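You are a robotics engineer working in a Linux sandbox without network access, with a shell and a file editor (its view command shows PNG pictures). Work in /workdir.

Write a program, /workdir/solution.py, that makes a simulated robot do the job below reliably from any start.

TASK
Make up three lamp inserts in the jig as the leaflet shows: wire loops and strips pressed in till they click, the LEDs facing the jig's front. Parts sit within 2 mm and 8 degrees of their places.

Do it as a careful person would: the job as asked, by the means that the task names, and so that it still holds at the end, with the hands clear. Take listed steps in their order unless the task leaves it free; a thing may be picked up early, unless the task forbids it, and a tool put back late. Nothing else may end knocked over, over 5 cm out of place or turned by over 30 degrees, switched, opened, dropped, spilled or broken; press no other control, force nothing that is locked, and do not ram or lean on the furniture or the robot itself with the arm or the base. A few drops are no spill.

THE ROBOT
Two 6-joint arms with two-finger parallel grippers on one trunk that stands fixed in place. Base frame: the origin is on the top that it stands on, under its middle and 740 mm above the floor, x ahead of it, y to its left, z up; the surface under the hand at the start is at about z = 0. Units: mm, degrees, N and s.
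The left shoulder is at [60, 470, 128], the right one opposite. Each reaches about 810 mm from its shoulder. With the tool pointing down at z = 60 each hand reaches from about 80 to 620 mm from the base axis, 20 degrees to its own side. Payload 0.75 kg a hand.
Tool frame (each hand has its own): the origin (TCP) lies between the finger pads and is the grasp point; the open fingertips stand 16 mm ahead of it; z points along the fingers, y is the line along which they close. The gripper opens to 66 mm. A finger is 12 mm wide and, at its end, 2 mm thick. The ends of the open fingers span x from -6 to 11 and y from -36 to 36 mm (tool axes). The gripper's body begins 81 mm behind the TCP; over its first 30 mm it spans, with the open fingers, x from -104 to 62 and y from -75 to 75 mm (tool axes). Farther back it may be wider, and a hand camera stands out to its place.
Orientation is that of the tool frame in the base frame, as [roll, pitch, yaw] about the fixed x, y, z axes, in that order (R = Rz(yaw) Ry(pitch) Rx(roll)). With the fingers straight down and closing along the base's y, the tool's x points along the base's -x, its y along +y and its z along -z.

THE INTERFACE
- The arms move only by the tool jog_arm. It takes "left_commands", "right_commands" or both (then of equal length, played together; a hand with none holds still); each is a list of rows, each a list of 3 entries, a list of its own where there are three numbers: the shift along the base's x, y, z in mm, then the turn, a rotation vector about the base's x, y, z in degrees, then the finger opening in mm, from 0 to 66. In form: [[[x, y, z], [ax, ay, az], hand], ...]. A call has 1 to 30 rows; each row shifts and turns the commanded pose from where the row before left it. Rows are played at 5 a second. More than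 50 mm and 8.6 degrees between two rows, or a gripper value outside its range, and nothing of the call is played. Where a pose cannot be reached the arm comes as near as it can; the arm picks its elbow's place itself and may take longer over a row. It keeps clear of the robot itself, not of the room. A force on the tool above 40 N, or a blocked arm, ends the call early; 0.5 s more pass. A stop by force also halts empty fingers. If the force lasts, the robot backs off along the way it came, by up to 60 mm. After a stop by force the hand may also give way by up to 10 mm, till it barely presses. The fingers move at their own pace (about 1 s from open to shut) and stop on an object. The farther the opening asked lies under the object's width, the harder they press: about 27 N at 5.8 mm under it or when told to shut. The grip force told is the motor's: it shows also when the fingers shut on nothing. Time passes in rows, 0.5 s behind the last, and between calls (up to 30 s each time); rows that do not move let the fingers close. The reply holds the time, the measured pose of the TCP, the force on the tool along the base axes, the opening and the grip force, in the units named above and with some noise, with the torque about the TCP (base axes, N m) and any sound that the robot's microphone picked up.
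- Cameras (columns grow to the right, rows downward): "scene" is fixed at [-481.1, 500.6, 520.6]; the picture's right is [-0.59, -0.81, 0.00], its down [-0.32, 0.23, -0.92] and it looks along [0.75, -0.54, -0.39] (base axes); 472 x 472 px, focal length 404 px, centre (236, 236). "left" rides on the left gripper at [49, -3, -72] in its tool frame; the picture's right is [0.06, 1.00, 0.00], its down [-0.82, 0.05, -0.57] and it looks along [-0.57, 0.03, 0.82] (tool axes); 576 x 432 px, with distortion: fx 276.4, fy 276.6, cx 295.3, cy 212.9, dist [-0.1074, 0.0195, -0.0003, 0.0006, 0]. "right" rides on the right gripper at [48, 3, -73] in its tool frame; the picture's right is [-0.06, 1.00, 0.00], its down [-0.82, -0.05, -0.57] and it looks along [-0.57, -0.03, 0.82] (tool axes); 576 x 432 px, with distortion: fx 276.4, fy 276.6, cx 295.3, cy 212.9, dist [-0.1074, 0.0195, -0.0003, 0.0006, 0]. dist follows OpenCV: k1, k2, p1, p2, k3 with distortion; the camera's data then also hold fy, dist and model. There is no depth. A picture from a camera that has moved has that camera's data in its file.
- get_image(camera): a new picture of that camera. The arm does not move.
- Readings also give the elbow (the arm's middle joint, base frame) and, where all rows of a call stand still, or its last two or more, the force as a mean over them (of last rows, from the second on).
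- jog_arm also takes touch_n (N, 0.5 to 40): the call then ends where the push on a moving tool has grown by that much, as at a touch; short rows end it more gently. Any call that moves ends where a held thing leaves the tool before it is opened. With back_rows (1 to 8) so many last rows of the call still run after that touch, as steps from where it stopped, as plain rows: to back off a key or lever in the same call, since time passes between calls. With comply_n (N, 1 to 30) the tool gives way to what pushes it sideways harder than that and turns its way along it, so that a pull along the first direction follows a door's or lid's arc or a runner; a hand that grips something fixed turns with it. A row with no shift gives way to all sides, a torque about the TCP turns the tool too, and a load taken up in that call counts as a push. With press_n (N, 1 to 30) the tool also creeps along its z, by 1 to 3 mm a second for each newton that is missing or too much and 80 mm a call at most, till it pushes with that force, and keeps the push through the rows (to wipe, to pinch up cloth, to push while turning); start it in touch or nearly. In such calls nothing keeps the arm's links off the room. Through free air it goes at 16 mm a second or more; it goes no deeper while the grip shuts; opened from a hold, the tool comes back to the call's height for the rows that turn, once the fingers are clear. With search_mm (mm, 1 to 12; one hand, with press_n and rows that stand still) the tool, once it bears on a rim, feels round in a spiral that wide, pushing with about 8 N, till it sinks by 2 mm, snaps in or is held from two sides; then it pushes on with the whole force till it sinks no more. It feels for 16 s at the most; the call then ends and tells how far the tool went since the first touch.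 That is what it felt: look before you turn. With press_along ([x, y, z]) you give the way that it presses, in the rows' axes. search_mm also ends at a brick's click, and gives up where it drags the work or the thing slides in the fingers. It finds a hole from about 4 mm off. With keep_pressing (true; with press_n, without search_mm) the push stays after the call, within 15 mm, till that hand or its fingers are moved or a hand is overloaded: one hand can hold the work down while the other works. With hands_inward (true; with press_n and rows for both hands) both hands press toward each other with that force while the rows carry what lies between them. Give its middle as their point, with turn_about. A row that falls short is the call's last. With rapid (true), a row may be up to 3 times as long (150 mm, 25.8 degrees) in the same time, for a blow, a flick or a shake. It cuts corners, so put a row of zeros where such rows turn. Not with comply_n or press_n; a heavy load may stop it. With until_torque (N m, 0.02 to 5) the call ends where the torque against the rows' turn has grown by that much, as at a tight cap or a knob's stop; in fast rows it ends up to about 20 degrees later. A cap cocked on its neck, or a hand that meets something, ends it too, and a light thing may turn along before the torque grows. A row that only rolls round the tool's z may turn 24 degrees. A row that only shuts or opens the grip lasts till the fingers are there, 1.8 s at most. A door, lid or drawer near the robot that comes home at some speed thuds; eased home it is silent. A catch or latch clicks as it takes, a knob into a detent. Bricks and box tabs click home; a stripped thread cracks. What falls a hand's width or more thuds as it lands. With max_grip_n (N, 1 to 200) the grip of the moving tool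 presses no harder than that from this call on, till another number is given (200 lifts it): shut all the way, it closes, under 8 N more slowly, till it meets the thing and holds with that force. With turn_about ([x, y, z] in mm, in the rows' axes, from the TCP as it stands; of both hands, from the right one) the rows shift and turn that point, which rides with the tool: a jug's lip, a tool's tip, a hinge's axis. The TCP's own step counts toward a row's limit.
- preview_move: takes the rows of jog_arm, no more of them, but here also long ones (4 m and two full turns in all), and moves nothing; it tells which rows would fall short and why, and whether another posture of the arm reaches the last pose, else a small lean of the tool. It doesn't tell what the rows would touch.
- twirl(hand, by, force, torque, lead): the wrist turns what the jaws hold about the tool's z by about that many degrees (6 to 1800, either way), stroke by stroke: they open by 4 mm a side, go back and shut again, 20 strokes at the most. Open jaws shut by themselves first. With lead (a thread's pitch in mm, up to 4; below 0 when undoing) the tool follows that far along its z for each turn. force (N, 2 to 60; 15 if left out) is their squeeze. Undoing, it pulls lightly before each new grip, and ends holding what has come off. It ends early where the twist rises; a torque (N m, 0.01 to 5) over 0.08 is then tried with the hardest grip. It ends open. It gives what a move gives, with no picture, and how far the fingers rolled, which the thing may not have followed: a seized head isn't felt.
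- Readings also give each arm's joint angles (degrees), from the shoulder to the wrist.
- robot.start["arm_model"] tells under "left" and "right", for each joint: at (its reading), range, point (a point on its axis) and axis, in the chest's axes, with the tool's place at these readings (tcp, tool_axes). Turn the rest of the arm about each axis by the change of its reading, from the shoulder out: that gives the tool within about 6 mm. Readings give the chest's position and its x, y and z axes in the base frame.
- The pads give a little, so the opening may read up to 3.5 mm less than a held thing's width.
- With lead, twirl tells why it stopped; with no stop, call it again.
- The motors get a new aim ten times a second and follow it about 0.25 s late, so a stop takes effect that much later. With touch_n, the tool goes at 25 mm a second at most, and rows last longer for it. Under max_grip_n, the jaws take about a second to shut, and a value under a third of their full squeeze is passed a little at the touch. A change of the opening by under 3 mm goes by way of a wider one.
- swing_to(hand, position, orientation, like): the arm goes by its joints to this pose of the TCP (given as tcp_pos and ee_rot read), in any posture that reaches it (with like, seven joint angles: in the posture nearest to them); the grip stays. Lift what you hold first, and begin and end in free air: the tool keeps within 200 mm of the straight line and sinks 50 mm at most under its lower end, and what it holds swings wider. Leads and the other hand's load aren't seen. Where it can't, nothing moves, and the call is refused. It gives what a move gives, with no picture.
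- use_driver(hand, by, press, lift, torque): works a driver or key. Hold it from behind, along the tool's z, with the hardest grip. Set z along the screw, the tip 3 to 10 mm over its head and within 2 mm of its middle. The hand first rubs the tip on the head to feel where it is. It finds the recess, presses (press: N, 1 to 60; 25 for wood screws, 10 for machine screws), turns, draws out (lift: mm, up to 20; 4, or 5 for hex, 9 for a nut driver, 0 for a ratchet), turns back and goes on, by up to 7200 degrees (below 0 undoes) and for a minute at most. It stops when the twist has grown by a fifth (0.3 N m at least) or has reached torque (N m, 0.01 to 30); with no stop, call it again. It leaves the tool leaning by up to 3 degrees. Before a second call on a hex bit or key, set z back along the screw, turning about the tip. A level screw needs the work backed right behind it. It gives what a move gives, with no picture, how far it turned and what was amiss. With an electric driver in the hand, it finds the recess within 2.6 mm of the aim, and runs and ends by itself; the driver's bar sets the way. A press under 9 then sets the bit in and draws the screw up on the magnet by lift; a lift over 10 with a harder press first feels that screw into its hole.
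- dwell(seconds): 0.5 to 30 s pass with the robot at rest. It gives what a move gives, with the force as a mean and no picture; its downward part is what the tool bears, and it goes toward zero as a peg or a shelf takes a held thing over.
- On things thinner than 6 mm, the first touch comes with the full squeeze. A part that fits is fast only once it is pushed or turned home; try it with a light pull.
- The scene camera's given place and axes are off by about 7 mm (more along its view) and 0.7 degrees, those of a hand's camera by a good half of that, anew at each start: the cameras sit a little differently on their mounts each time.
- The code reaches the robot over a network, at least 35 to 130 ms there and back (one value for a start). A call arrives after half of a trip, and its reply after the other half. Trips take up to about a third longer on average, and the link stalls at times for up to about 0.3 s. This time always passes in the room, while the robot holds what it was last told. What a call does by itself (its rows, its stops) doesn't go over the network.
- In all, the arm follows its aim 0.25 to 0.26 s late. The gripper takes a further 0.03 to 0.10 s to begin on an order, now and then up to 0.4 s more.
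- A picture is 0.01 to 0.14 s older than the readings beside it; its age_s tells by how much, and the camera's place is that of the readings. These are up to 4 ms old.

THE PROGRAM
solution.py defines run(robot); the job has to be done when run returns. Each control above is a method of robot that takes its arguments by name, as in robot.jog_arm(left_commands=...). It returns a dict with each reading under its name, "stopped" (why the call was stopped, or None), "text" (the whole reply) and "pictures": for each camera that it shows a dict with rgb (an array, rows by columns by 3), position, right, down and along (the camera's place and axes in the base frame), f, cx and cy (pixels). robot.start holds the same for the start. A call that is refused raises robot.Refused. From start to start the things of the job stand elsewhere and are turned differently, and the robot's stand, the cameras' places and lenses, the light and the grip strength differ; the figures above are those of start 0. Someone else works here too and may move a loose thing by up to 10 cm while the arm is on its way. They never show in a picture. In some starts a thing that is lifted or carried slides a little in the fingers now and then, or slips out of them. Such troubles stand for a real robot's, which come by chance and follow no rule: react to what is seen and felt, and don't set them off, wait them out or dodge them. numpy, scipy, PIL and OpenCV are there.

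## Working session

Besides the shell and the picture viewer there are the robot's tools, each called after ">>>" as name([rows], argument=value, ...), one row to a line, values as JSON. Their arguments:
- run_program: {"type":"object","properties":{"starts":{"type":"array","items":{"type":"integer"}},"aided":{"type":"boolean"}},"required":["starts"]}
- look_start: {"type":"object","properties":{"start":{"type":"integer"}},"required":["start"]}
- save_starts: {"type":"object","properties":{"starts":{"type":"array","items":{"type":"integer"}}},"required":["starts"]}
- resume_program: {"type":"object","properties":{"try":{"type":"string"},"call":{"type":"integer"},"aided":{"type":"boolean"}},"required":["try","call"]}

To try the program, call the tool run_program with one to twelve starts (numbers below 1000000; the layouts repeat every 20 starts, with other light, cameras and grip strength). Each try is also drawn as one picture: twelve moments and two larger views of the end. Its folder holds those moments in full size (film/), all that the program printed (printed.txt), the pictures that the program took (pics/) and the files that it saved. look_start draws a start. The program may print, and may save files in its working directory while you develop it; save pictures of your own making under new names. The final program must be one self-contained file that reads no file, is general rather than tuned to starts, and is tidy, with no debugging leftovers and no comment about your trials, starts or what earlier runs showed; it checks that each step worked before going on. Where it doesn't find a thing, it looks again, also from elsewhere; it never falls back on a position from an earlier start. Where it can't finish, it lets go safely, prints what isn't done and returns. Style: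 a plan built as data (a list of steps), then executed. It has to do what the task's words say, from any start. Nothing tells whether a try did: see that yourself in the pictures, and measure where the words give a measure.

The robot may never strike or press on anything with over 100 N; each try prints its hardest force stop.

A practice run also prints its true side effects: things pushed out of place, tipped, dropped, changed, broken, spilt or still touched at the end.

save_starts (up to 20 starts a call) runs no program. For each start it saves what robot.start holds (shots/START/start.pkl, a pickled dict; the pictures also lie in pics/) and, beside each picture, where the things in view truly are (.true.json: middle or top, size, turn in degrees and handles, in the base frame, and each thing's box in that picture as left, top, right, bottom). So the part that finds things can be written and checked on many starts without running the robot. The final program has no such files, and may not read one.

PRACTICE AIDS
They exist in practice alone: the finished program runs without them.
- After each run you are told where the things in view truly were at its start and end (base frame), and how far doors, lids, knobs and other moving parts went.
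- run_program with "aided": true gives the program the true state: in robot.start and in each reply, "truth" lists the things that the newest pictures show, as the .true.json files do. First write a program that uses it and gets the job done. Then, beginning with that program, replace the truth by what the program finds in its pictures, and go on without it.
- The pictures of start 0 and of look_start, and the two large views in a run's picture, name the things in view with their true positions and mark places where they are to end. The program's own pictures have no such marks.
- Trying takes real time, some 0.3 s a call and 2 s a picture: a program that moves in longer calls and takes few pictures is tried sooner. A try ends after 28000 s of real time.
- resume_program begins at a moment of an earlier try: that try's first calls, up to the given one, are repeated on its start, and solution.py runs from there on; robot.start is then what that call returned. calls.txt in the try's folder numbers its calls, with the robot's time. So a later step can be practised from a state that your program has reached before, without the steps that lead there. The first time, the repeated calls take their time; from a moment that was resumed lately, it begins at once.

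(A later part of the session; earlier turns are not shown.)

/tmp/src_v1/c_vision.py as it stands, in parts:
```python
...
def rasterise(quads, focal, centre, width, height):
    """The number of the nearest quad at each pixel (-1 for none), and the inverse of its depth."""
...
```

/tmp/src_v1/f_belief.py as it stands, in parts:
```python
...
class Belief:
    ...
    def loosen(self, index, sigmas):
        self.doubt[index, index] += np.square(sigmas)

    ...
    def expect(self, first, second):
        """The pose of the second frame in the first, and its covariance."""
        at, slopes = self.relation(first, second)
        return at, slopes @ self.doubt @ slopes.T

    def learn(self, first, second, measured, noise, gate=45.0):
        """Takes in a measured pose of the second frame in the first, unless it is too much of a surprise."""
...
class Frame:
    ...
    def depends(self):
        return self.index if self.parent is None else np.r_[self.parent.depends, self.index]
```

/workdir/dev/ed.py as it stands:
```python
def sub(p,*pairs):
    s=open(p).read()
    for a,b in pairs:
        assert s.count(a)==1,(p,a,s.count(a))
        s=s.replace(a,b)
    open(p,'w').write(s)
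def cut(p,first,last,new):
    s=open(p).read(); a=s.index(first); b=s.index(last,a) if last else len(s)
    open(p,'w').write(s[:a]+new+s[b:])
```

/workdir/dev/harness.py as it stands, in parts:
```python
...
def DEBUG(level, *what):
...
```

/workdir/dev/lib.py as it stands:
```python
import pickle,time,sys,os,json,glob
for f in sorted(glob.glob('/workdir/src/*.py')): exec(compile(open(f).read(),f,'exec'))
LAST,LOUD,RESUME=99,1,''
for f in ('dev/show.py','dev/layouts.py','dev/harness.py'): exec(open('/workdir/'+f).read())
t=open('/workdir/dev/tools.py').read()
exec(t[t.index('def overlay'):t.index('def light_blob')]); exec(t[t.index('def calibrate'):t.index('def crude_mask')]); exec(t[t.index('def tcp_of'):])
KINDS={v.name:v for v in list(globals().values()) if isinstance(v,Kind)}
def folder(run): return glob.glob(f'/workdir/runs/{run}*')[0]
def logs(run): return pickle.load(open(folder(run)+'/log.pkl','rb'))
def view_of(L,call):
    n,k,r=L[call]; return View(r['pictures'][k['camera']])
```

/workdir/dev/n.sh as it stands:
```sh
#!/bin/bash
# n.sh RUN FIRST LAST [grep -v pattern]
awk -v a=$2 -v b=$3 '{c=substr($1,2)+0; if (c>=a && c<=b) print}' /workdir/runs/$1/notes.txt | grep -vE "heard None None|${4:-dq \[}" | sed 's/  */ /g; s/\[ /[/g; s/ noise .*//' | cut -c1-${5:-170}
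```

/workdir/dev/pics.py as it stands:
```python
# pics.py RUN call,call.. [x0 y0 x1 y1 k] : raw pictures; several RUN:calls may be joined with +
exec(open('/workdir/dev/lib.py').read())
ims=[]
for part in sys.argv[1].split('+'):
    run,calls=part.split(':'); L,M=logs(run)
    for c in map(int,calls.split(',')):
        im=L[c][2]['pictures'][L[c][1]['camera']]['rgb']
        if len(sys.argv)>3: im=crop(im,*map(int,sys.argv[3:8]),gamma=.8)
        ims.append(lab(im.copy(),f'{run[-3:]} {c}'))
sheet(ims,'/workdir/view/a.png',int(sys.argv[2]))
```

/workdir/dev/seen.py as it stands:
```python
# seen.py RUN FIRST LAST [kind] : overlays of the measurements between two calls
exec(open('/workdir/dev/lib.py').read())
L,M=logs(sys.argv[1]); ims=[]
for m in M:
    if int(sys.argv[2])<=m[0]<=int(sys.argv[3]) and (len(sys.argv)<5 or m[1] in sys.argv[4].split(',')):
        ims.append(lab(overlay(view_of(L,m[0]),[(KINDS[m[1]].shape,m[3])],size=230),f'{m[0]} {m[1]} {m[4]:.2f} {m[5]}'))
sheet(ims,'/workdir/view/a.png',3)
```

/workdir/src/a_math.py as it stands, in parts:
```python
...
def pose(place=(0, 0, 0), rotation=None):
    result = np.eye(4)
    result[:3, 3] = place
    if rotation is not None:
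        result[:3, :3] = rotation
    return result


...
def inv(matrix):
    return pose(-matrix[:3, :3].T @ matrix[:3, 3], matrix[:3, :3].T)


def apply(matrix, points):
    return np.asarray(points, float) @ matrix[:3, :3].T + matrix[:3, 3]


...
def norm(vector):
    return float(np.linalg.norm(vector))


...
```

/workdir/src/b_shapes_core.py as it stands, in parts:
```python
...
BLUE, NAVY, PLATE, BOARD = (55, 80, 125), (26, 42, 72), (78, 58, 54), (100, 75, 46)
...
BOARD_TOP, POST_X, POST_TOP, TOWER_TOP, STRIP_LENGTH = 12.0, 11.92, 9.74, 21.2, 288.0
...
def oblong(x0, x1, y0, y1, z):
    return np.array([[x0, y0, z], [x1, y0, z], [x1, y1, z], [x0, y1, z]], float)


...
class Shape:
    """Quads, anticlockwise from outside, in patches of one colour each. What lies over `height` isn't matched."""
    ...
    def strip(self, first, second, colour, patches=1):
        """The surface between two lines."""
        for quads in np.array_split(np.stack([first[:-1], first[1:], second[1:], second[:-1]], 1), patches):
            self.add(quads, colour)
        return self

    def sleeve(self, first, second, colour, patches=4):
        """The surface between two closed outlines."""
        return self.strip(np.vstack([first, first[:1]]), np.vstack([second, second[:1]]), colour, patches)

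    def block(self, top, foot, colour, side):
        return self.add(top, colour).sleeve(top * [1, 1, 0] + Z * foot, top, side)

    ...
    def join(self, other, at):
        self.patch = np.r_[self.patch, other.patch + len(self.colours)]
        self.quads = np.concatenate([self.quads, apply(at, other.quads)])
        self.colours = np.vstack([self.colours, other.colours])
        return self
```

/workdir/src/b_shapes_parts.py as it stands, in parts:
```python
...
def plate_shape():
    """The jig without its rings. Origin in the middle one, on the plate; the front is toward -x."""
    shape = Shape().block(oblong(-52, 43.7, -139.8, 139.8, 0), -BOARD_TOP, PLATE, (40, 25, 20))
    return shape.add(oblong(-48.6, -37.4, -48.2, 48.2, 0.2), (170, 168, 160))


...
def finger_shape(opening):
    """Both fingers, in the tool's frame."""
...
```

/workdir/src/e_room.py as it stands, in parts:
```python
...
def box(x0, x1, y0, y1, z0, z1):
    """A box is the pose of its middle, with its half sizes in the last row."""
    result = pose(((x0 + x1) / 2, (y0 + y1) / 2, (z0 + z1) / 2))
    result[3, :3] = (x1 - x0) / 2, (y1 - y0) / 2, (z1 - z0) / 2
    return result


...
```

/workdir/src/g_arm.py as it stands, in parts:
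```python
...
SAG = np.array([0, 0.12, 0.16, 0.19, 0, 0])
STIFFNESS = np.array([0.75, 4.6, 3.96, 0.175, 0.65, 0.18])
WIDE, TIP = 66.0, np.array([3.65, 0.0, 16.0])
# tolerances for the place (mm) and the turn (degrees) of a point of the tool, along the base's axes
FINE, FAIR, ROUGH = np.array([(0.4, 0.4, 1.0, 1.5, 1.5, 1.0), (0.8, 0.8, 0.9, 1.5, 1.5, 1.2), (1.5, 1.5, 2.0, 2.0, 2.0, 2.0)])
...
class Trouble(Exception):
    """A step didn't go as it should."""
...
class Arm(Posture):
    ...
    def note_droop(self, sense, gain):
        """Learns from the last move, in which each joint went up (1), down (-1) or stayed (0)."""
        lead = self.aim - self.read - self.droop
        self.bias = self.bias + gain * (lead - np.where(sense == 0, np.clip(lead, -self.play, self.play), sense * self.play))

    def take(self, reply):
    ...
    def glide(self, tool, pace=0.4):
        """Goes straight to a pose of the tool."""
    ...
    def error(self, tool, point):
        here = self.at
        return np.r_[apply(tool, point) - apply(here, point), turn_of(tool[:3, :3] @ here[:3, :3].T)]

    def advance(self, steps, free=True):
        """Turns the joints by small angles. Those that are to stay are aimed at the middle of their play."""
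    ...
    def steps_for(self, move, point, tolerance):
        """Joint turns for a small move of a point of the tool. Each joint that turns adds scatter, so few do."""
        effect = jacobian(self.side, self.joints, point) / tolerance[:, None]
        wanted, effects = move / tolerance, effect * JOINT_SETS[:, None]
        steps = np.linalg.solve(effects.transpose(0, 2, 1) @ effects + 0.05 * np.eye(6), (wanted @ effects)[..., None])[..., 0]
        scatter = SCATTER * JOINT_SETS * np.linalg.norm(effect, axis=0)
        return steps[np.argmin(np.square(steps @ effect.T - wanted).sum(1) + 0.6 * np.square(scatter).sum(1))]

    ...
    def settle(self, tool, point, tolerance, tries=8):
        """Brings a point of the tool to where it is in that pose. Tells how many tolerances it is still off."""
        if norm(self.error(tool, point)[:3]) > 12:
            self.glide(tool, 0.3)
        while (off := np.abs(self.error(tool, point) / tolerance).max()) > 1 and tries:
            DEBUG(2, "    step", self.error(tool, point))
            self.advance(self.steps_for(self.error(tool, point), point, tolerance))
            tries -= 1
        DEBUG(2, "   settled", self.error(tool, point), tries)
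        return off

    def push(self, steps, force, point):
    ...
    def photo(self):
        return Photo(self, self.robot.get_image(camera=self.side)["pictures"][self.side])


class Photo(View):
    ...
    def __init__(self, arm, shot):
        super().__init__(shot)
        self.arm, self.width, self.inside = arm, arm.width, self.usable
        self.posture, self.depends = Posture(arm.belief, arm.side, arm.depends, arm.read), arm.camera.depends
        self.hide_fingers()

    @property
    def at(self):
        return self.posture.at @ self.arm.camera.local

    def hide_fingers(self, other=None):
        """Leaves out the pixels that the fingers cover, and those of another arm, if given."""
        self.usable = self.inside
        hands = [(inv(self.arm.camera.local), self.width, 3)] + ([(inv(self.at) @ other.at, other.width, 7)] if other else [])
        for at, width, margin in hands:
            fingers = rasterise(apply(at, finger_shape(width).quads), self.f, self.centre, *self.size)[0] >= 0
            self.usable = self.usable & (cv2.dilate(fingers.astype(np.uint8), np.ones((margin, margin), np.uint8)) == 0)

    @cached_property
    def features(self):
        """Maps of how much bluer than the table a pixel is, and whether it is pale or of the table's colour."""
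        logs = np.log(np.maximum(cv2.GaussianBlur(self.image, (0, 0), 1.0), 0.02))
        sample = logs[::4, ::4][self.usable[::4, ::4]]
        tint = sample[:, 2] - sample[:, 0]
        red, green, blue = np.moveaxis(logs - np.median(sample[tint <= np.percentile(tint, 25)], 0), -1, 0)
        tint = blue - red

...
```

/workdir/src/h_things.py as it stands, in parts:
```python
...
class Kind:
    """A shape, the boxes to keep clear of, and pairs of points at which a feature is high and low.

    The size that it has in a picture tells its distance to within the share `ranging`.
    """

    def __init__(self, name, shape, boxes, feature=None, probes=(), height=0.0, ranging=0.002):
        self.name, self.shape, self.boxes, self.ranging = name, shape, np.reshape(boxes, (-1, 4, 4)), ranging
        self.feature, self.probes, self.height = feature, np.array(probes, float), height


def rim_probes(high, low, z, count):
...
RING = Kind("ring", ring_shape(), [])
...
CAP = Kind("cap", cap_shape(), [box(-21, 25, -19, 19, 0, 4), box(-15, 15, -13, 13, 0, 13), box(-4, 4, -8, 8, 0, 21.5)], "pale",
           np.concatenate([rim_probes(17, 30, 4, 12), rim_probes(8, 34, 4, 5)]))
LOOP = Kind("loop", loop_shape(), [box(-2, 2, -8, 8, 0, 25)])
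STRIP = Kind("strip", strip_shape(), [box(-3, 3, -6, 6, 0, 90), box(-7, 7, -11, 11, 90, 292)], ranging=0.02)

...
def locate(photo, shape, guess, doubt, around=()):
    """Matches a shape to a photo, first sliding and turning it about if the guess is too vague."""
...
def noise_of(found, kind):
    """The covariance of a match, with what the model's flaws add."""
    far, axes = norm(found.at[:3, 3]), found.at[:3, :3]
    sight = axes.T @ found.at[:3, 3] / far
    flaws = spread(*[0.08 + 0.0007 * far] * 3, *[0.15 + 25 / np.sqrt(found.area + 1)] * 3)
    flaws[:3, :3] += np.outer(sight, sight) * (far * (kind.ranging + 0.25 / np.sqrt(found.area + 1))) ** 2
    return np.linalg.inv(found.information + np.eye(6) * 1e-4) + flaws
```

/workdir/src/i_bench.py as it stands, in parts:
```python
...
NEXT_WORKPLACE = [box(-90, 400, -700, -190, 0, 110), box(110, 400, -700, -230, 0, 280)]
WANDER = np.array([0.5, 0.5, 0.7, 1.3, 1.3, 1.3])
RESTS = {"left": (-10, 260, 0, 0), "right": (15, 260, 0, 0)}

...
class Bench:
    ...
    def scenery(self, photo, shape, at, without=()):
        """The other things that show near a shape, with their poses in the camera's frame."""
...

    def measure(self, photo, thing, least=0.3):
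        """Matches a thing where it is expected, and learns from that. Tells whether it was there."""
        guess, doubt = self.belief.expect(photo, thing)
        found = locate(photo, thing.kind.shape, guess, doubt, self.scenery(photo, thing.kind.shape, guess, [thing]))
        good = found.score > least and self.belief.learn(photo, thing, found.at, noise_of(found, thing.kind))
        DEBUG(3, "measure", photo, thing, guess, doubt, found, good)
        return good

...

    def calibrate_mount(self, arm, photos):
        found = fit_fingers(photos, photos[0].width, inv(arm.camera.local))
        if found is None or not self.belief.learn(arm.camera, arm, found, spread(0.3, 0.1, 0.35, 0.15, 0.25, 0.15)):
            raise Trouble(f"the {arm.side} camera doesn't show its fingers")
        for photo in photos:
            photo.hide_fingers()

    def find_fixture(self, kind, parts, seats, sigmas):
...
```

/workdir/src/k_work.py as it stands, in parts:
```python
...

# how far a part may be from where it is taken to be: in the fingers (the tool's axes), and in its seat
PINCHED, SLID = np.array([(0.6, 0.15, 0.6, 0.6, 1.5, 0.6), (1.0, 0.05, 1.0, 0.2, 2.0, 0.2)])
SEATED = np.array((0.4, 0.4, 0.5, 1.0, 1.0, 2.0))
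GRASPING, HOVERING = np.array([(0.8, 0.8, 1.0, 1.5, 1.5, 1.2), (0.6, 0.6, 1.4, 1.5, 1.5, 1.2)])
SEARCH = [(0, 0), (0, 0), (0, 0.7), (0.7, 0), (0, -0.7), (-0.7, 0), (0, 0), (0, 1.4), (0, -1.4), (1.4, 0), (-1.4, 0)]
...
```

>>> resume_program(try="021_start3", call=170)

```text
start 3: the program ran to its end; ended at 282 s after 28 calls; force stops 0; side effects: ins wire6 is still touched; picture: runs/022_start3/film.png
truly, at the start (base frame, mm): switch cap middle [165.0, 75.0, 11.0], turned -120.0 degrees; switch cap middle [156.0, 170.0, 11.0], turned 171.0 degrees; switch cap middle [182.0, 258.0, 11.0], turned -70.0 degrees; wire loop middle [239.0, -229.0, 24.0], turned -90.0 degrees; wire loop middle [239.0, -274.0, 24.0], turned -90.0 degrees; light strip middle [367.0, 348.0, 156.0], turned 180.0 degrees; wire loop middle [239.0, -319.0, 24.0], turned -90.0 degrees; wire loop middle [291.0, -229.0, 24.0], turned -90.0 degrees; light strip middle [367.0, 290.0, 156.0], turned -180.0 degrees; wire loop middle [291.0, -274.0, 24.0], turned -90.0 degrees; wire loop middle [291.0, -321.0, 24.0], turned -90.0 degrees; light strip middle [367.0, 232.0, 156.0], turned -180.0 degrees; insert leaflet middle [462.0, -135.0, 133.0], turned -82.0 degrees; led stick middle [357.0, -532.0, 44.0], turned -90.0 degrees; battery middle [313.0, -532.0, 35.0], turned -90.0 degrees; white knob middle [220.0, -510.0, 8.0], turned -90.0 degrees
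truly, at the end (base frame, mm): switch cap middle [267.0, -90.0, 23.0], turned 179.0 degrees; switch cap middle [267.0, -1.0, 25.0], turned -180.0 degrees; switch cap middle [267.0, 90.0, 23.0], turned -180.0 degrees; wire loop middle [281.0, -1.0, 30.0], turned -1.0 degrees; wire loop middle [257.0, 90.0, 28.0], turned -1.0 degrees; light strip middle [367.0, 348.0, 156.0], turned 180.0 degrees; wire loop middle [291.0, -229.0, 24.0], turned -90.0 degrees; light strip middle [367.0, 290.0, 156.0], turned -180.0 degrees; wire loop middle [291.0, -274.0, 24.0], turned -90.0 degrees; wire loop middle [257.0, -1.0, 30.0], turned 2.0 degrees; light strip middle [367.0, 232.0, 156.0], turned -180.0 degrees; insert leaflet middle [462.0, -135.0, 133.0], turned -82.0 degrees
start [258.0, -1.2, 51.6] [179.8, 15.5, -88.1] [-2.7, -4.9, 3.1] 1.3 snap 
[ 0.   0.  -2.5]  0 [257.8, -0.4, 51.1] [179.7, 15.7, -88.3] [-1.6, -0.8, 5.0] 1.3  
[0.  0.  2.5]  0 [257.7, -0.4, 51.0] [179.8, 15.6, -88.2] [0.0, -1.1, 4.7] 1.3  
[ 0.43 -0.72  3.9 ] [ 0.1  -0.36  0.25] 0 [257.8, -1.1, 51.0] [179.8, 15.5, -88.2] [0.2, -0.9, 1.3] 1.3  
[0. 0. 0.]  8.9 [258.1, -0.8, 51.1] [179.9, 15.6, -88.1] [3.0, 4.5, 0.9] 8.8  
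[0. 0. 0.]  0 [257.6, -1.5, 50.9] [179.7, 15.4, -88.2] [0.1, 1.2, 0.3] 1.3  
[0. 0. 1.]  0 [257.5, -1.4, 50.9] [179.7, 15.4, -87.9] [1.0, 3.6, -0.4] 1.3  
[0. 0. 1.]  0 [257.6, -1.5, 50.9] [179.7, 15.4, -88.1] [1.6, 4.4, -0.8] 1.3  
[0. 0. 1.]  0 [257.6, -1.5, 50.9] [179.7, 15.4, -88.1] [0.9, 3.4, -1.5] 1.3  
[0. 0. 1.]  0 [257.5, -1.6, 51.0] [179.7, 15.4, -88.1] [0.2, 3.1, -1.6] 1.3  
[0. 0. 1.]  0 [257.4, -1.6, 51.1] [179.7, 15.4, -88.1] [0.3, 2.5, -3.0] 1.3  
[0. 0. 1.]  0 [257.4, -1.5, 51.1] [179.6, 15.4, -88.1] [-0.8, 3.4, -3.3] 1.3  
[ 0.  0. -7.]  0 [257.7, -0.8, 50.8] [179.8, 15.7, -88.0] [0.8, 2.9, 2.3] 1.3  
[3. 0. 0.]  0 [257.9, -1.3, 51.1] [179.8, 15.5, -87.9] [-4.5, -5.0, 0.2] 1.3  
[3. 0. 0.]  0 [258.2, -1.1, 51.3] [179.8, 15.6, -87.6] [-3.7, -5.7, 0.4] 1.3  
[3. 0. 0.]  0 [258.3, -1.3, 51.2] [179.6, 15.5, -87.6] [-5.8, -8.4, 2.0] 1.3  
[-9.  0.  0.]  0 [258.1, -0.9, 50.9] [179.9, 15.3, -87.7] [1.3, 2.3, 3.1] 1.3  
[-3.  0.  0.]  0 [257.8, -0.8, 50.7] [179.8, 15.4, -88.1] [2.6, 4.8, 1.6] 1.3  
[-3.  0.  0.]  0 [257.3, -0.9, 50.7] [-179.9, 15.9, -88.3] [5.7, 8.2, 1.7] 1.3  
[-3.  0.  0.]  0 [256.4, -1.3, 50.7] [-179.8, 15.6, -88.3] [3.0, 3.2, 0.5] 1.3  
[9. 0. 0.]  0 [256.4, -1.5, 50.8] [-179.8, 15.7, -88.0] [-0.6, -1.2, -0.2] 1.3  
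[0. 3. 0.]  0 [256.4, -1.2, 51.2] [179.9, 15.5, -87.9] [-2.7, -8.2, 0.1] 1.3  
[0. 3. 0.]  0 [257.5, 0.7, 51.1] [179.8, 15.3, -88.2] [-2.7, -7.4, 1.2] 1.3 pop 
[ 0. -6.  0.]  0 [257.6, 0.5, 50.8] [179.9, 15.5, -87.8] [2.7, 6.4, 3.5] 1.3 snap 
[ 0. -3.  0.]  0 [257.3, -0.8, 50.9] [179.7, 15.5, -87.9] [3.3, 9.3, 2.6] 1.3  
[ 0. -3.  0.]  0 [257.2, -1.8, 50.8] [-180.0, 15.9, -87.9] [4.4, 11.7, 0.4] 1.3  
[ 0. -3.  0.]  0 [256.2, -3.2, 51.7] [-179.8, 16.3, -87.6] [5.2, 14.3, -0.3] 1.5  
[0. 9. 0.]  0 [256.7, -2.5, 52.7] [-180.0, 15.8, -87.9] [-3.7, -7.1, 0.5] 1.3
```

```bash
cd /workdir; python3 dev/pics.py 021_start4:351,354,369,376 2 220 0 400 110 3
```

```text
(no output)
```

View /workdir/view/a.png

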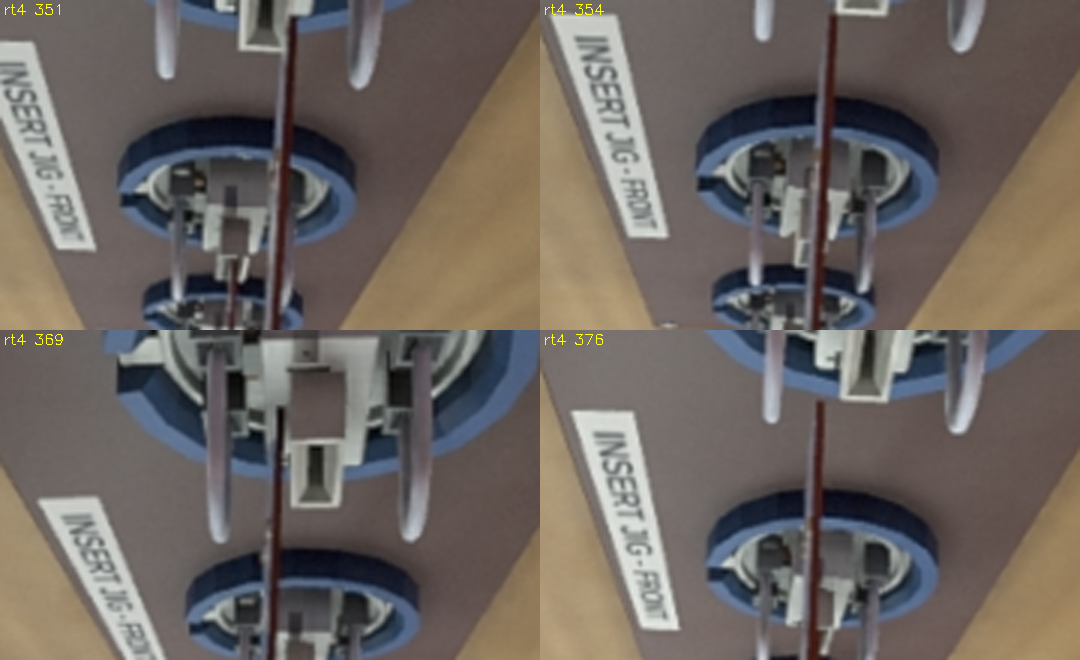

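```bash
cd /workdir; dev/n.sh 021_start5 229 252 'dq \[|step \[|settled|see loop|see cap' 140 | head -30; python3 dev/seen.py 021_start5 236 250 strip
```

```text
[229] see strip rack True 0.74 inn [1.63 -1.62 -1.31 -1.04 -0.45 -0.28] prior [7.36 5.81 6.7 1.35 1.32 1.46]
[229] see strip True 0.61 inn [-0.38 0.14 -0.26 0.67 -0.7 -2.38] prior [1.11 1.5 0.75 1.62 1.07 2.03]
[231] see strip rack True 0.77 inn [0.8 6.64 -1.5 1.02 0.39 0.22] prior [2.81 2.91 2.28 0.65 0.61 0.46]
[231] see strip True 0.84 inn [0.12 -1.76 1.93 -2.38 -1.04 1.23] prior [0.63 2.02 0.85 1.03 0.87 1.55]
[233] see strip rack True 0.85 inn [-0.05 3.05 0.86 0.12 0.11 0.02] prior [0.53 1.77 0.73 0.3 0.33 0.27]
[233] see strip True 0.89 inn [-0.06 0.13 0.67 -1.25 -0.47 -0.17] prior [0.34 1.55 0.64 0.87 0.58 1.42]
[235] shut 0.40 32.50 [0.06 -0.08 -0.2 -0.01 -0.04 0.17]
[236] vantage 160.00 27.80 27.34 50.00 0.00 12.00 [30.] [83.43 -2.73 132.95 -72.32 40.22 108.25]
[239] see strip False 0.29 inn [-0.5 3.77 0.65 1.52 0.01 -0.04] prior [4.92 4.18 4.68 2.62 1.09 1.19]
[239] see strip False 0.29 inn [-0.46 3.78 0.66 1.52 -0.01 0.06] prior [4.96 7.56 5.57 6.55 1.24 1.34]
[240] see strip True 0.73 inn [0.4 6.92 -1.1 0.91 -0.67 -0.18] prior [0.85 6.82 3.24 6.5 0.88 0.88]
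[240] doubt True [4.89 4.32 4.63 2.8 0.97 1.42] pinch [-1.4 -0. 2.71 0.18 -1.76 -0.36]
[243] see strip True 0.35 inn [-1.22 -0.31 1.51 0.05 -0.14 1. ] prior [4.9 4.3 4.69 2.89 0.91 1.33]
[244] see strip True 0.77 inn [-0.02 -0.25 -0.51 -0.42 -0.23 -0.18] prior [0.21 1.38 0.83 0.87 0.31 0.84]
[244] doubt True [0.5 0.45 0.5 0.77 0.81 1.25] pinch [-0.75 0.01 2.94 0.27 -2.18 -0.39]
[246] see strip True 0.33 inn [1.4 0.71 1.14 0.26 -0.35 2.16] prior [0.8 0.98 0.79 1.04 0.76 1.19]
[247] see strip True 0.79 inn [0.01 -1.69 0.8 -0.05 -0.25 -0.19] prior [0.17 1.25 0.76 0.76 0.27 0.83]
[247] doubt True [0.65 0.44 0.56 0.65 0.76 1.2 ] pinch [-0.76 0.03 2.61 0.27 -2.26 -0.42]
[248] press 0 [0.5 0.23 -6.34 -0.09 -0.48 -0.27] False [-2.3, 6.8, 1.4]
[249] press 0 [0.49 0.79 -3.92 -0.09 -0.77 -0.48] False [-3.1, 5.5, 2.3]
[250] press 0 [0.92 1.26 -3.08 0.05 -0.67 -0.23] False [-1.9, 3.3, 2.5]
[251] press 0 [0.78 1.66 -2.38 0.08 -0.77 -0.33] False [-2.1, 4.1, 2.6]
[252] press 0 [1.08 2.46 -0.62 0.26 -0.68 -0.12] False [-1.7, 5.9, 2.5]
```

View /workdir/view/a.png

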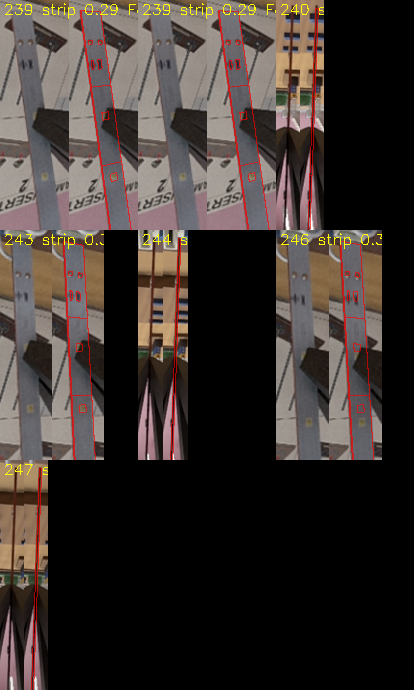

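```bash
cd /workdir; cat > dev/blk.py <<'EOF'
import sys,glob,re,numpy as np
B=[]
for d in sorted(glob.glob('/workdir/runs/021*')):
    gaps=[]
    for l in open(d+'/notes.txt'):
        v=lambda s:np.array([float(x) for x in re.findall(r'-?\d+\.?\d*',s)])
        if ' dq ' in l: B.append(v(l.split('bias')[1])) if 'start7' not in d and 'start4' not in d else 0
        if ' step [' in l:
            gaps.append(np.linalg.norm(v(l.split('step')[1])[:3]))
            if len(gaps)>2 and gaps[-1]>max(2.5,0.6*gaps[-3]): print(d[-7:],l.split()[0],np.round(gaps,1))
        if 'settled' in l: gaps=[]
B=np.array(B); print(np.percentile(B,[0,1,50,99,100],axis=0).round(2))
EOF
python3 dev/blk.py | tail -40
```

```text
_start7 [55] [7.9 7.9 7.8 7.7 7.6]
_start7 [56] [7.9 7.9 7.8 7.7 7.6 7.6]
_start7 [57] [7.9 7.9 7.8 7.7 7.6 7.6 7.5]
_start7 [58] [7.9 7.9 7.8 7.7 7.6 7.6 7.5 7.4]
_start7 [62] [8.3 8.3 8.1]
_start7 [63] [8.3 8.3 8.1 7.5]
_start7 [64] [8.3 8.3 8.1 7.5 6.5]
_start7 [65] [8.3 8.3 8.1 7.5 6.5 5.8]
_start7 [66] [8.3 8.3 8.1 7.5 6.5 5.8 5.5]
_start7 [67] [8.3 8.3 8.1 7.5 6.5 5.8 5.5 5.5]
_start7 [71] [5.5 5.5 5.6]
_start7 [72] [5.5 5.5 5.6 5.6]
_start7 [73] [5.5 5.5 5.6 5.6 5.6]
_start7 [74] [5.5 5.5 5.6 5.6 5.6 5.5]
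_start7 [75] [5.5 5.5 5.6 5.6 5.6 5.5 5.5]
_start7 [76] [5.5 5.5 5.6 5.6 5.6 5.5 5.5 5.5]
_start7 [79] [5.  4.9 4.7]
_start7 [80] [5.  4.9 4.7 4.7]
_start7 [93] [ 6.  13.6 12.2]
_start7 [98] [ 6.  13.6 12.2 12.7]
_start7 [103] [ 6.  13.6 12.2 12.7 11.3]
_start7 [104] [ 6.  13.6 12.2 12.7 11.3 11.1]
_start7 [105] [ 6.  13.6 12.2 12.7 11.3 11.1 11.1]
_start7 [109] [ 6.  13.6 12.2 12.7 11.3 11.1 11.1  9.8]
_start7 [110] [ 6.  13.6 12.2 12.7 11.3 11.1 11.1  9.8  9.3]
_start7 [116] [5.7 5.6 5.5]
_start7 [117] [5.7 5.6 5.5 5.3]
_start7 [118] [5.7 5.6 5.5 5.3 5.3]
_start7 [119] [5.7 5.6 5.5 5.3 5.3 5.3]
_start7 [120] [5.7 5.6 5.5 5.3 5.3 5.3 5.1]
_start7 [121] [5.7 5.6 5.5 5.3 5.3 5.3 5.1 5.1]
_start7 [125] [5.7 5.5 5.5]
_start7 [126] [5.7 5.5 5.5 5.5]
_start7 [127] [5.7 5.5 5.5 5.5 5.4]
_start7 [128] [5.7 5.5 5.5 5.5 5.4 5.5]
[[-0.42 -0.45 -1.05 -2.22 -0.55 -0.64]
 [-0.24 -0.36 -0.85 -2.02 -0.45 -0.55]
 [-0.1  -0.04  0.34 -0.05  0.03  0.1 ]
 [ 0.26  0.36  1.23  0.41  0.48  2.17]
 [ 0.34  0.4   1.29  0.66  0.6   2.52]]
```

```bash
cd /workdir; python3 dev/blk.py | grep -v start7 | head -24; grep -h " dq " runs/021_start{1,2,3,5,6,14}/notes.txt | awk -F'bias' '{print $2}' | tr -d '[]' | awk '{if ($4<-1 || $6>1) n++} END {print n, NR}'; for r in 1 2 3 5 6 14; do grep -h " dq " runs/021_start$r/notes.txt | sed 's/dq.*bias//' | tr -d '[]' | awk -v r=$r '{if ($5<-1 || $7>1) {print r,$0; exit}}'; done
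```

```text
_start2 [32] [1.5 1.3 1.9 4. ]
_start2 [33] [1.5 1.3 1.9 4.  3.9]
_start2 [135] [2.6 1.7 1.  1.7 3.3]
_start3 [118] [4.2 3.6 3. ]
_start3 [227] [6.6 6.  4.1]
_start3 [433] [1.6 1.1 1.  1.8 4.8]
_start3 [440] [1.1 0.7 3.3]
_start3 [441] [1.1 0.7 3.3 2.6]
_start3 [477] [2.3 0.3 3.1]
_start3 [479] [2.3 0.3 3.1 1.7 5.5]
_start3 [480] [2.3 0.3 3.1 1.7 5.5 3.7]
_start3 [489] [1.6 1.6 0.8 1.3 4.7]
_start3 [511] [2.6 2.4 3.6]
_start3 [512] [2.6 2.4 3.6 2.6]
_start3 [517] [1.3 1.9 5.4]
_start3 [519] [1.3 1.9 5.4 0.9 5. ]
_start3 [521] [1.3 1.9 5.4 0.9 5.  2.1 3.3]
_start4 [557] [1.  1.5 1.1 0.9 0.3 1.8 3. ]
_start5 [298] [4.3 1.4 1.3 1.7 1.6 1.3 3.1]
_start5 [411] [2.6 5.3 3.4]
_start5 [446] [4.2 1.6 0.7 0.8 2.5]
_start5 [456] [2.9 1.7 0.8 1.3 1.5 2.9]
[[-0.42 -0.45 -1.05 -2.22 -0.55 -0.64]
 [-0.24 -0.36 -0.85 -2.02 -0.45 -0.55]
125 656
5 262        -0.24 -0.08  0.64 -1.04  0.16  0.94
```

```bash
cd /workdir; cp -r src dev/src_021; cat > /tmp/e.py <<'EOF'
exec(open('/workdir/dev/ed.py').read())
# plate in pieces
sub('src/b_shapes_parts.py',
('''    shape = Shape().block(oblong(-52, 43.7, -139.8, 139.8, 0), -BOARD_TOP, PLATE, (40, 25, 20))
''','''    front, back = (np.linspace((x, -139.8, 0), (x, 139.8, 0), 15) for x in (-52, 43.7))
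    rim = np.vstack([back, front[::-1]])
    shape = Shape().strip(back, front, PLATE, 3).sleeve(rim - Z * BOARD_TOP, rim, (40, 25, 20), 6)
'''))
sub('src/g_arm.py',
('''STIFFNESS = np.array([0.75, 4.6, 3.96, 0.175, 0.65, 0.18])
''','''STIFFNESS = np.array([0.75, 4.6, 3.96, 0.175, 0.65, 0.18])
MOST_BIAS = np.array([0.5, 0.6, 1.3, 0.7, 0.6, 0.6])
'''),
('''        self.bias = self.bias + gain * (lead - np.where(sense == 0, np.clip(lead, -self.play, self.play), sense * self.play))
''','''        lead = lead - np.where(sense == 0, np.clip(lead, -self.play, self.play), sense * self.play)
        self.bias = np.clip(self.bias + gain * lead, -MOST_BIAS, MOST_BIAS)
'''),
('''        """Brings a point of the tool to where it is in that pose. Tells how many tolerances it is still off."""
        if norm(self.error(tool, point)[:3]) > 12:
            self.glide(tool, 0.3)
        while (off := np.abs(self.error(tool, point) / tolerance).max()) > 1 and tries:
            DEBUG(2, "    step", self.error(tool, point))
            self.advance(self.steps_for(self.error(tool, point), point, tolerance))
            tries -= 1
        DEBUG(2, "   settled", self.error(tool, point), tries)
        return off
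''','''        """Brings a point of the tool to where it is in that pose, unless something is in the way."""
        if norm(self.error(tool, point)[:3]) > 12:
            self.glide(tool, 0.3)
        bias, gaps = self.bias, []
        while np.abs((off := self.error(tool, point)) / tolerance).max() > 1 and len(gaps) < tries:
            DEBUG(2, "    step", off)
            gaps.append(norm(off[:3]))
            if len(gaps) > 2 and min(gaps[-3:]) > max(3.5, 0.75 * gaps[-3]):
                self.bias = bias
                raise Trouble(f"something is in the {self.side} hand's way")
            self.advance(self.steps_for(off, point, tolerance))
        DEBUG(2, "   settled", off, len(gaps))
'''),
('''        self.hide_fingers()

    @property
    def at(self):''','''        self.hide()

    @property
    def at(self):'''))
cut('src/g_arm.py','    def hide_fingers(','    @cached_property','''    def hide(self, bodies=()):
        """Leaves out the pixels that the hand's own fingers cover, and those of these (shape, pose) pairs."""
        self.usable, camera = self.inside, inv(self.at)
        for shape, at, margin in [(finger_shape(self.width), self.posture.at, 3), *((*body, 5) for body in bodies)]:
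            hidden = rasterise(apply(camera @ at, shape.quads), self.f, self.centre, *self.size)[0] >= 0
            self.usable = self.usable & (cv2.dilate(hidden.astype(np.uint8), np.ones((margin, margin), np.uint8)) == 0)

''')
sub('src/h_things.py',
('''    The size that it has in a picture tells its distance to within the share `ranging`.
    """

    def __init__(self, name, shape, boxes, feature=None, probes=(), height=0.0, ranging=0.002):
        self.name, self.shape, self.boxes, self.ranging = name, shape, np.reshape(boxes, (-1, 4, 4)), ranging
        self.feature, self.probes, self.height = feature, np.array(probes, float), height
''','''    The size that it has in a picture tells its distance to within the share `ranging`.
    A match counts if it explains the share `least` of the edges.
    """

    def __init__(self, name, shape, boxes, feature=None, probes=(), height=0.0, ranging=0.002, least=0.3):
        self.name, self.shape, self.boxes = name, shape, np.reshape(boxes, (-1, 4, 4))
        self.feature, self.probes, self.height, self.ranging, self.least = feature, np.array(probes, float), height, ranging, least
'''),
('box(-7, 7, -11, 11, 90, 292)], ranging=0.02)','box(-7, 7, -11, 11, 90, 292)], ranging=0.02, least=0.2)'))
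cut('src/i_bench.py','    def measure(self','    def calibrate_mount','''    def match_thing(self, photo, thing, least):
        """Matches a thing, with all that is fixed to it, where it is expected. The better the match, the more it may surprise."""
        fixed = [part for part in self.things if part.parent is thing and (part.kind is RING or part.kind is LOOP and part.home)]
        shape = Shape(thing.kind.shape.height).join(thing.kind.shape, np.eye(4))
        for part in fixed:
            shape.join(part.kind.shape, part.nominal)
        other = self.other(photo.arm)
        loads = [part for part in map(self.held, self.arms.values()) if part not in (None, thing)]
        photo.hide([(finger_shape(other.width), other.at), *((part.kind.shape, part.at) for part in loads)])
        guess, doubt = self.belief.expect(photo, thing)
        found = locate(photo, shape, guess, doubt, self.scenery(photo, shape, guess, [thing, *fixed, *loads]))
        gate = np.interp(found.score - thing.kind.least, (0, 0.35), (10, 45))
        good = found.score > least and self.belief.learn(photo, thing, found.at, noise_of(found, thing.kind), gate)
        DEBUG(3, "measure", photo, thing, guess, doubt, found, good)
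        return good

    def measure(self, photo, thing):
        """Learns where a thing is from a photo, searching farther if it isn't where expected. Tells whether it was seen."""
        if self.match_thing(photo, thing, thing.kind.least):
            return True
        doubt = self.belief.doubt.copy()
        self.belief.loosen(photo.arm.depends[:6], ASTRAY)
        if thing.parent in [arm.pinch for arm in self.arms.values()]:
            self.belief.loosen(thing.parent.index, SLID * 3)
        elif thing.kind in (CAP, LOOP, STRIP):
            self.belief.loosen(thing.index, SEATED * 3)
        if self.match_thing(photo, thing, thing.kind.least + 0.2):
            return True
        self.belief.doubt = doubt
        return False

    def look(self, arm, *things):
        """Takes a photo and measures these things in it. Tells for each whether it was there."""
        self.photo = arm.photo()
        for each in self.arms.values():
            gone, each.last_look = np.abs(each.read - each.last_look), each.read
            self.belief.loosen(each.depends[:6], 0.02 + 0.015 * np.sqrt(gone) + 0.003 * norm(gone) * WANDER)
        return [self.measure(self.photo, thing) for thing in things]

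''')
sub('src/i_bench.py',
('''            photo.hide_fingers()
''','''            photo.hide()
'''),
('''WANDER = np.array([0.5, 0.5, 0.7, 1.3, 1.3, 1.3])
''','''# how much the errors of the joints' readings change as an arm moves, and when it has gone astray
WANDER, ASTRAY = np.array([(0.5, 0.5, 0.7, 1.3, 1.3, 1.3), (0.2, 0.2, 0.25, 0.4, 0.4, 0.4)])
# how far a part may be from where it is taken to be: just pinched and sliding (the tool's axes), and in its seat
PINCHED, SLID, SEATED = np.array([(0.6, 0.15, 0.6, 0.6, 1.5, 0.6), (1.0, 0.05, 1.0, 0.2, 2.0, 0.2), (0.4, 0.4, 0.5, 1, 1, 2)])
'''))
sub('src/k_work.py',
('''# how far a part may be from where it is taken to be: in the fingers (the tool's axes), and in its seat
PINCHED, SLID = np.array([(0.6, 0.15, 0.6, 0.6, 1.5, 0.6), (1.0, 0.05, 1.0, 0.2, 2.0, 0.2)])
SEATED = np.array((0.4, 0.4, 0.5, 1.0, 1.0, 2.0))
''',''))
EOF
python3 /tmp/e.py; grep -n "hide_fingers" -r src dev/*.py | head; grep -n "def overlay" -A22 dev/tools.py
```

```text
7:def overlay(view,bodies,k=3,side=True,size=None):
8-    w=Window(view,apply(bodies[0][1],bodies[0][0].corners))
9-    if w.empty: return np.zeros((20,20,3),np.uint8)
10-    if size: k=size/max(w.width,w.height)
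11-    im=cv2.resize((np.clip(w.image,0,1)**1.6*255).astype(np.uint8),None,fx=k,fy=k,interpolation=cv2.INTER_CUBIC)
12-    quads=np.concatenate([apply(a,s.quads) for s,a in bodies]); patch=np.concatenate([[-1]]+[s.patch+1000*i for i,(s,a) in enumerate(bodies)])
13-    q,_=rasterise(quads,w.f*k,w.centre*k+(k-1)/2,im.shape[1],im.shape[0]); q=patch[q+1]
14-    e=np.zeros(q.shape,bool); e[1:]|=q[1:]!=q[:-1]; e[:,1:]|=q[:,1:]!=q[:,:-1]
15-    o=im.copy(); o[e]=(o[e]*.35+np.array([255,0,0])*.65).astype(np.uint8)
16-    return np.hstack([im,o]) if side else o
17-def lab(im,t):
18-    im=np.ascontiguousarray(im); cv2.putText(im,str(t),(3,14),0,.5,(255,255,0),1); return im
19-def light_blob(view,near,r=90):
20-    im=view.image; sat=(im.max(2)-im.min(2))/im.max(2).clip(.01)
21-    m=((sat<.1)&(im.max(2)>.5)&view.usable).astype(np.uint8)
22-    m=cv2.morphologyEx(m,cv2.MORPH_CLOSE,np.ones((11,11)))
23-    n,l,st,ce=cv2.connectedComponentsWithStats(m)
24-    c=[(norm(ce[i]-near),i) for i in range(1,n) if st[i,4]>600]
25-    return ce[min(c)[1]]
26-def calibrate(model,P,free,items,iters=4,delta=.15,sig=1.0,around=None,doubt=None,shrink=1):
27-    """items: list of [view,pose]; refines shape parameters and poses together."""
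28-    P=dict(P); P0=dict(P); doubt=spread(8,8,8,4,4,5) if doubt is None else doubt
29-    for it in range(iters):
```

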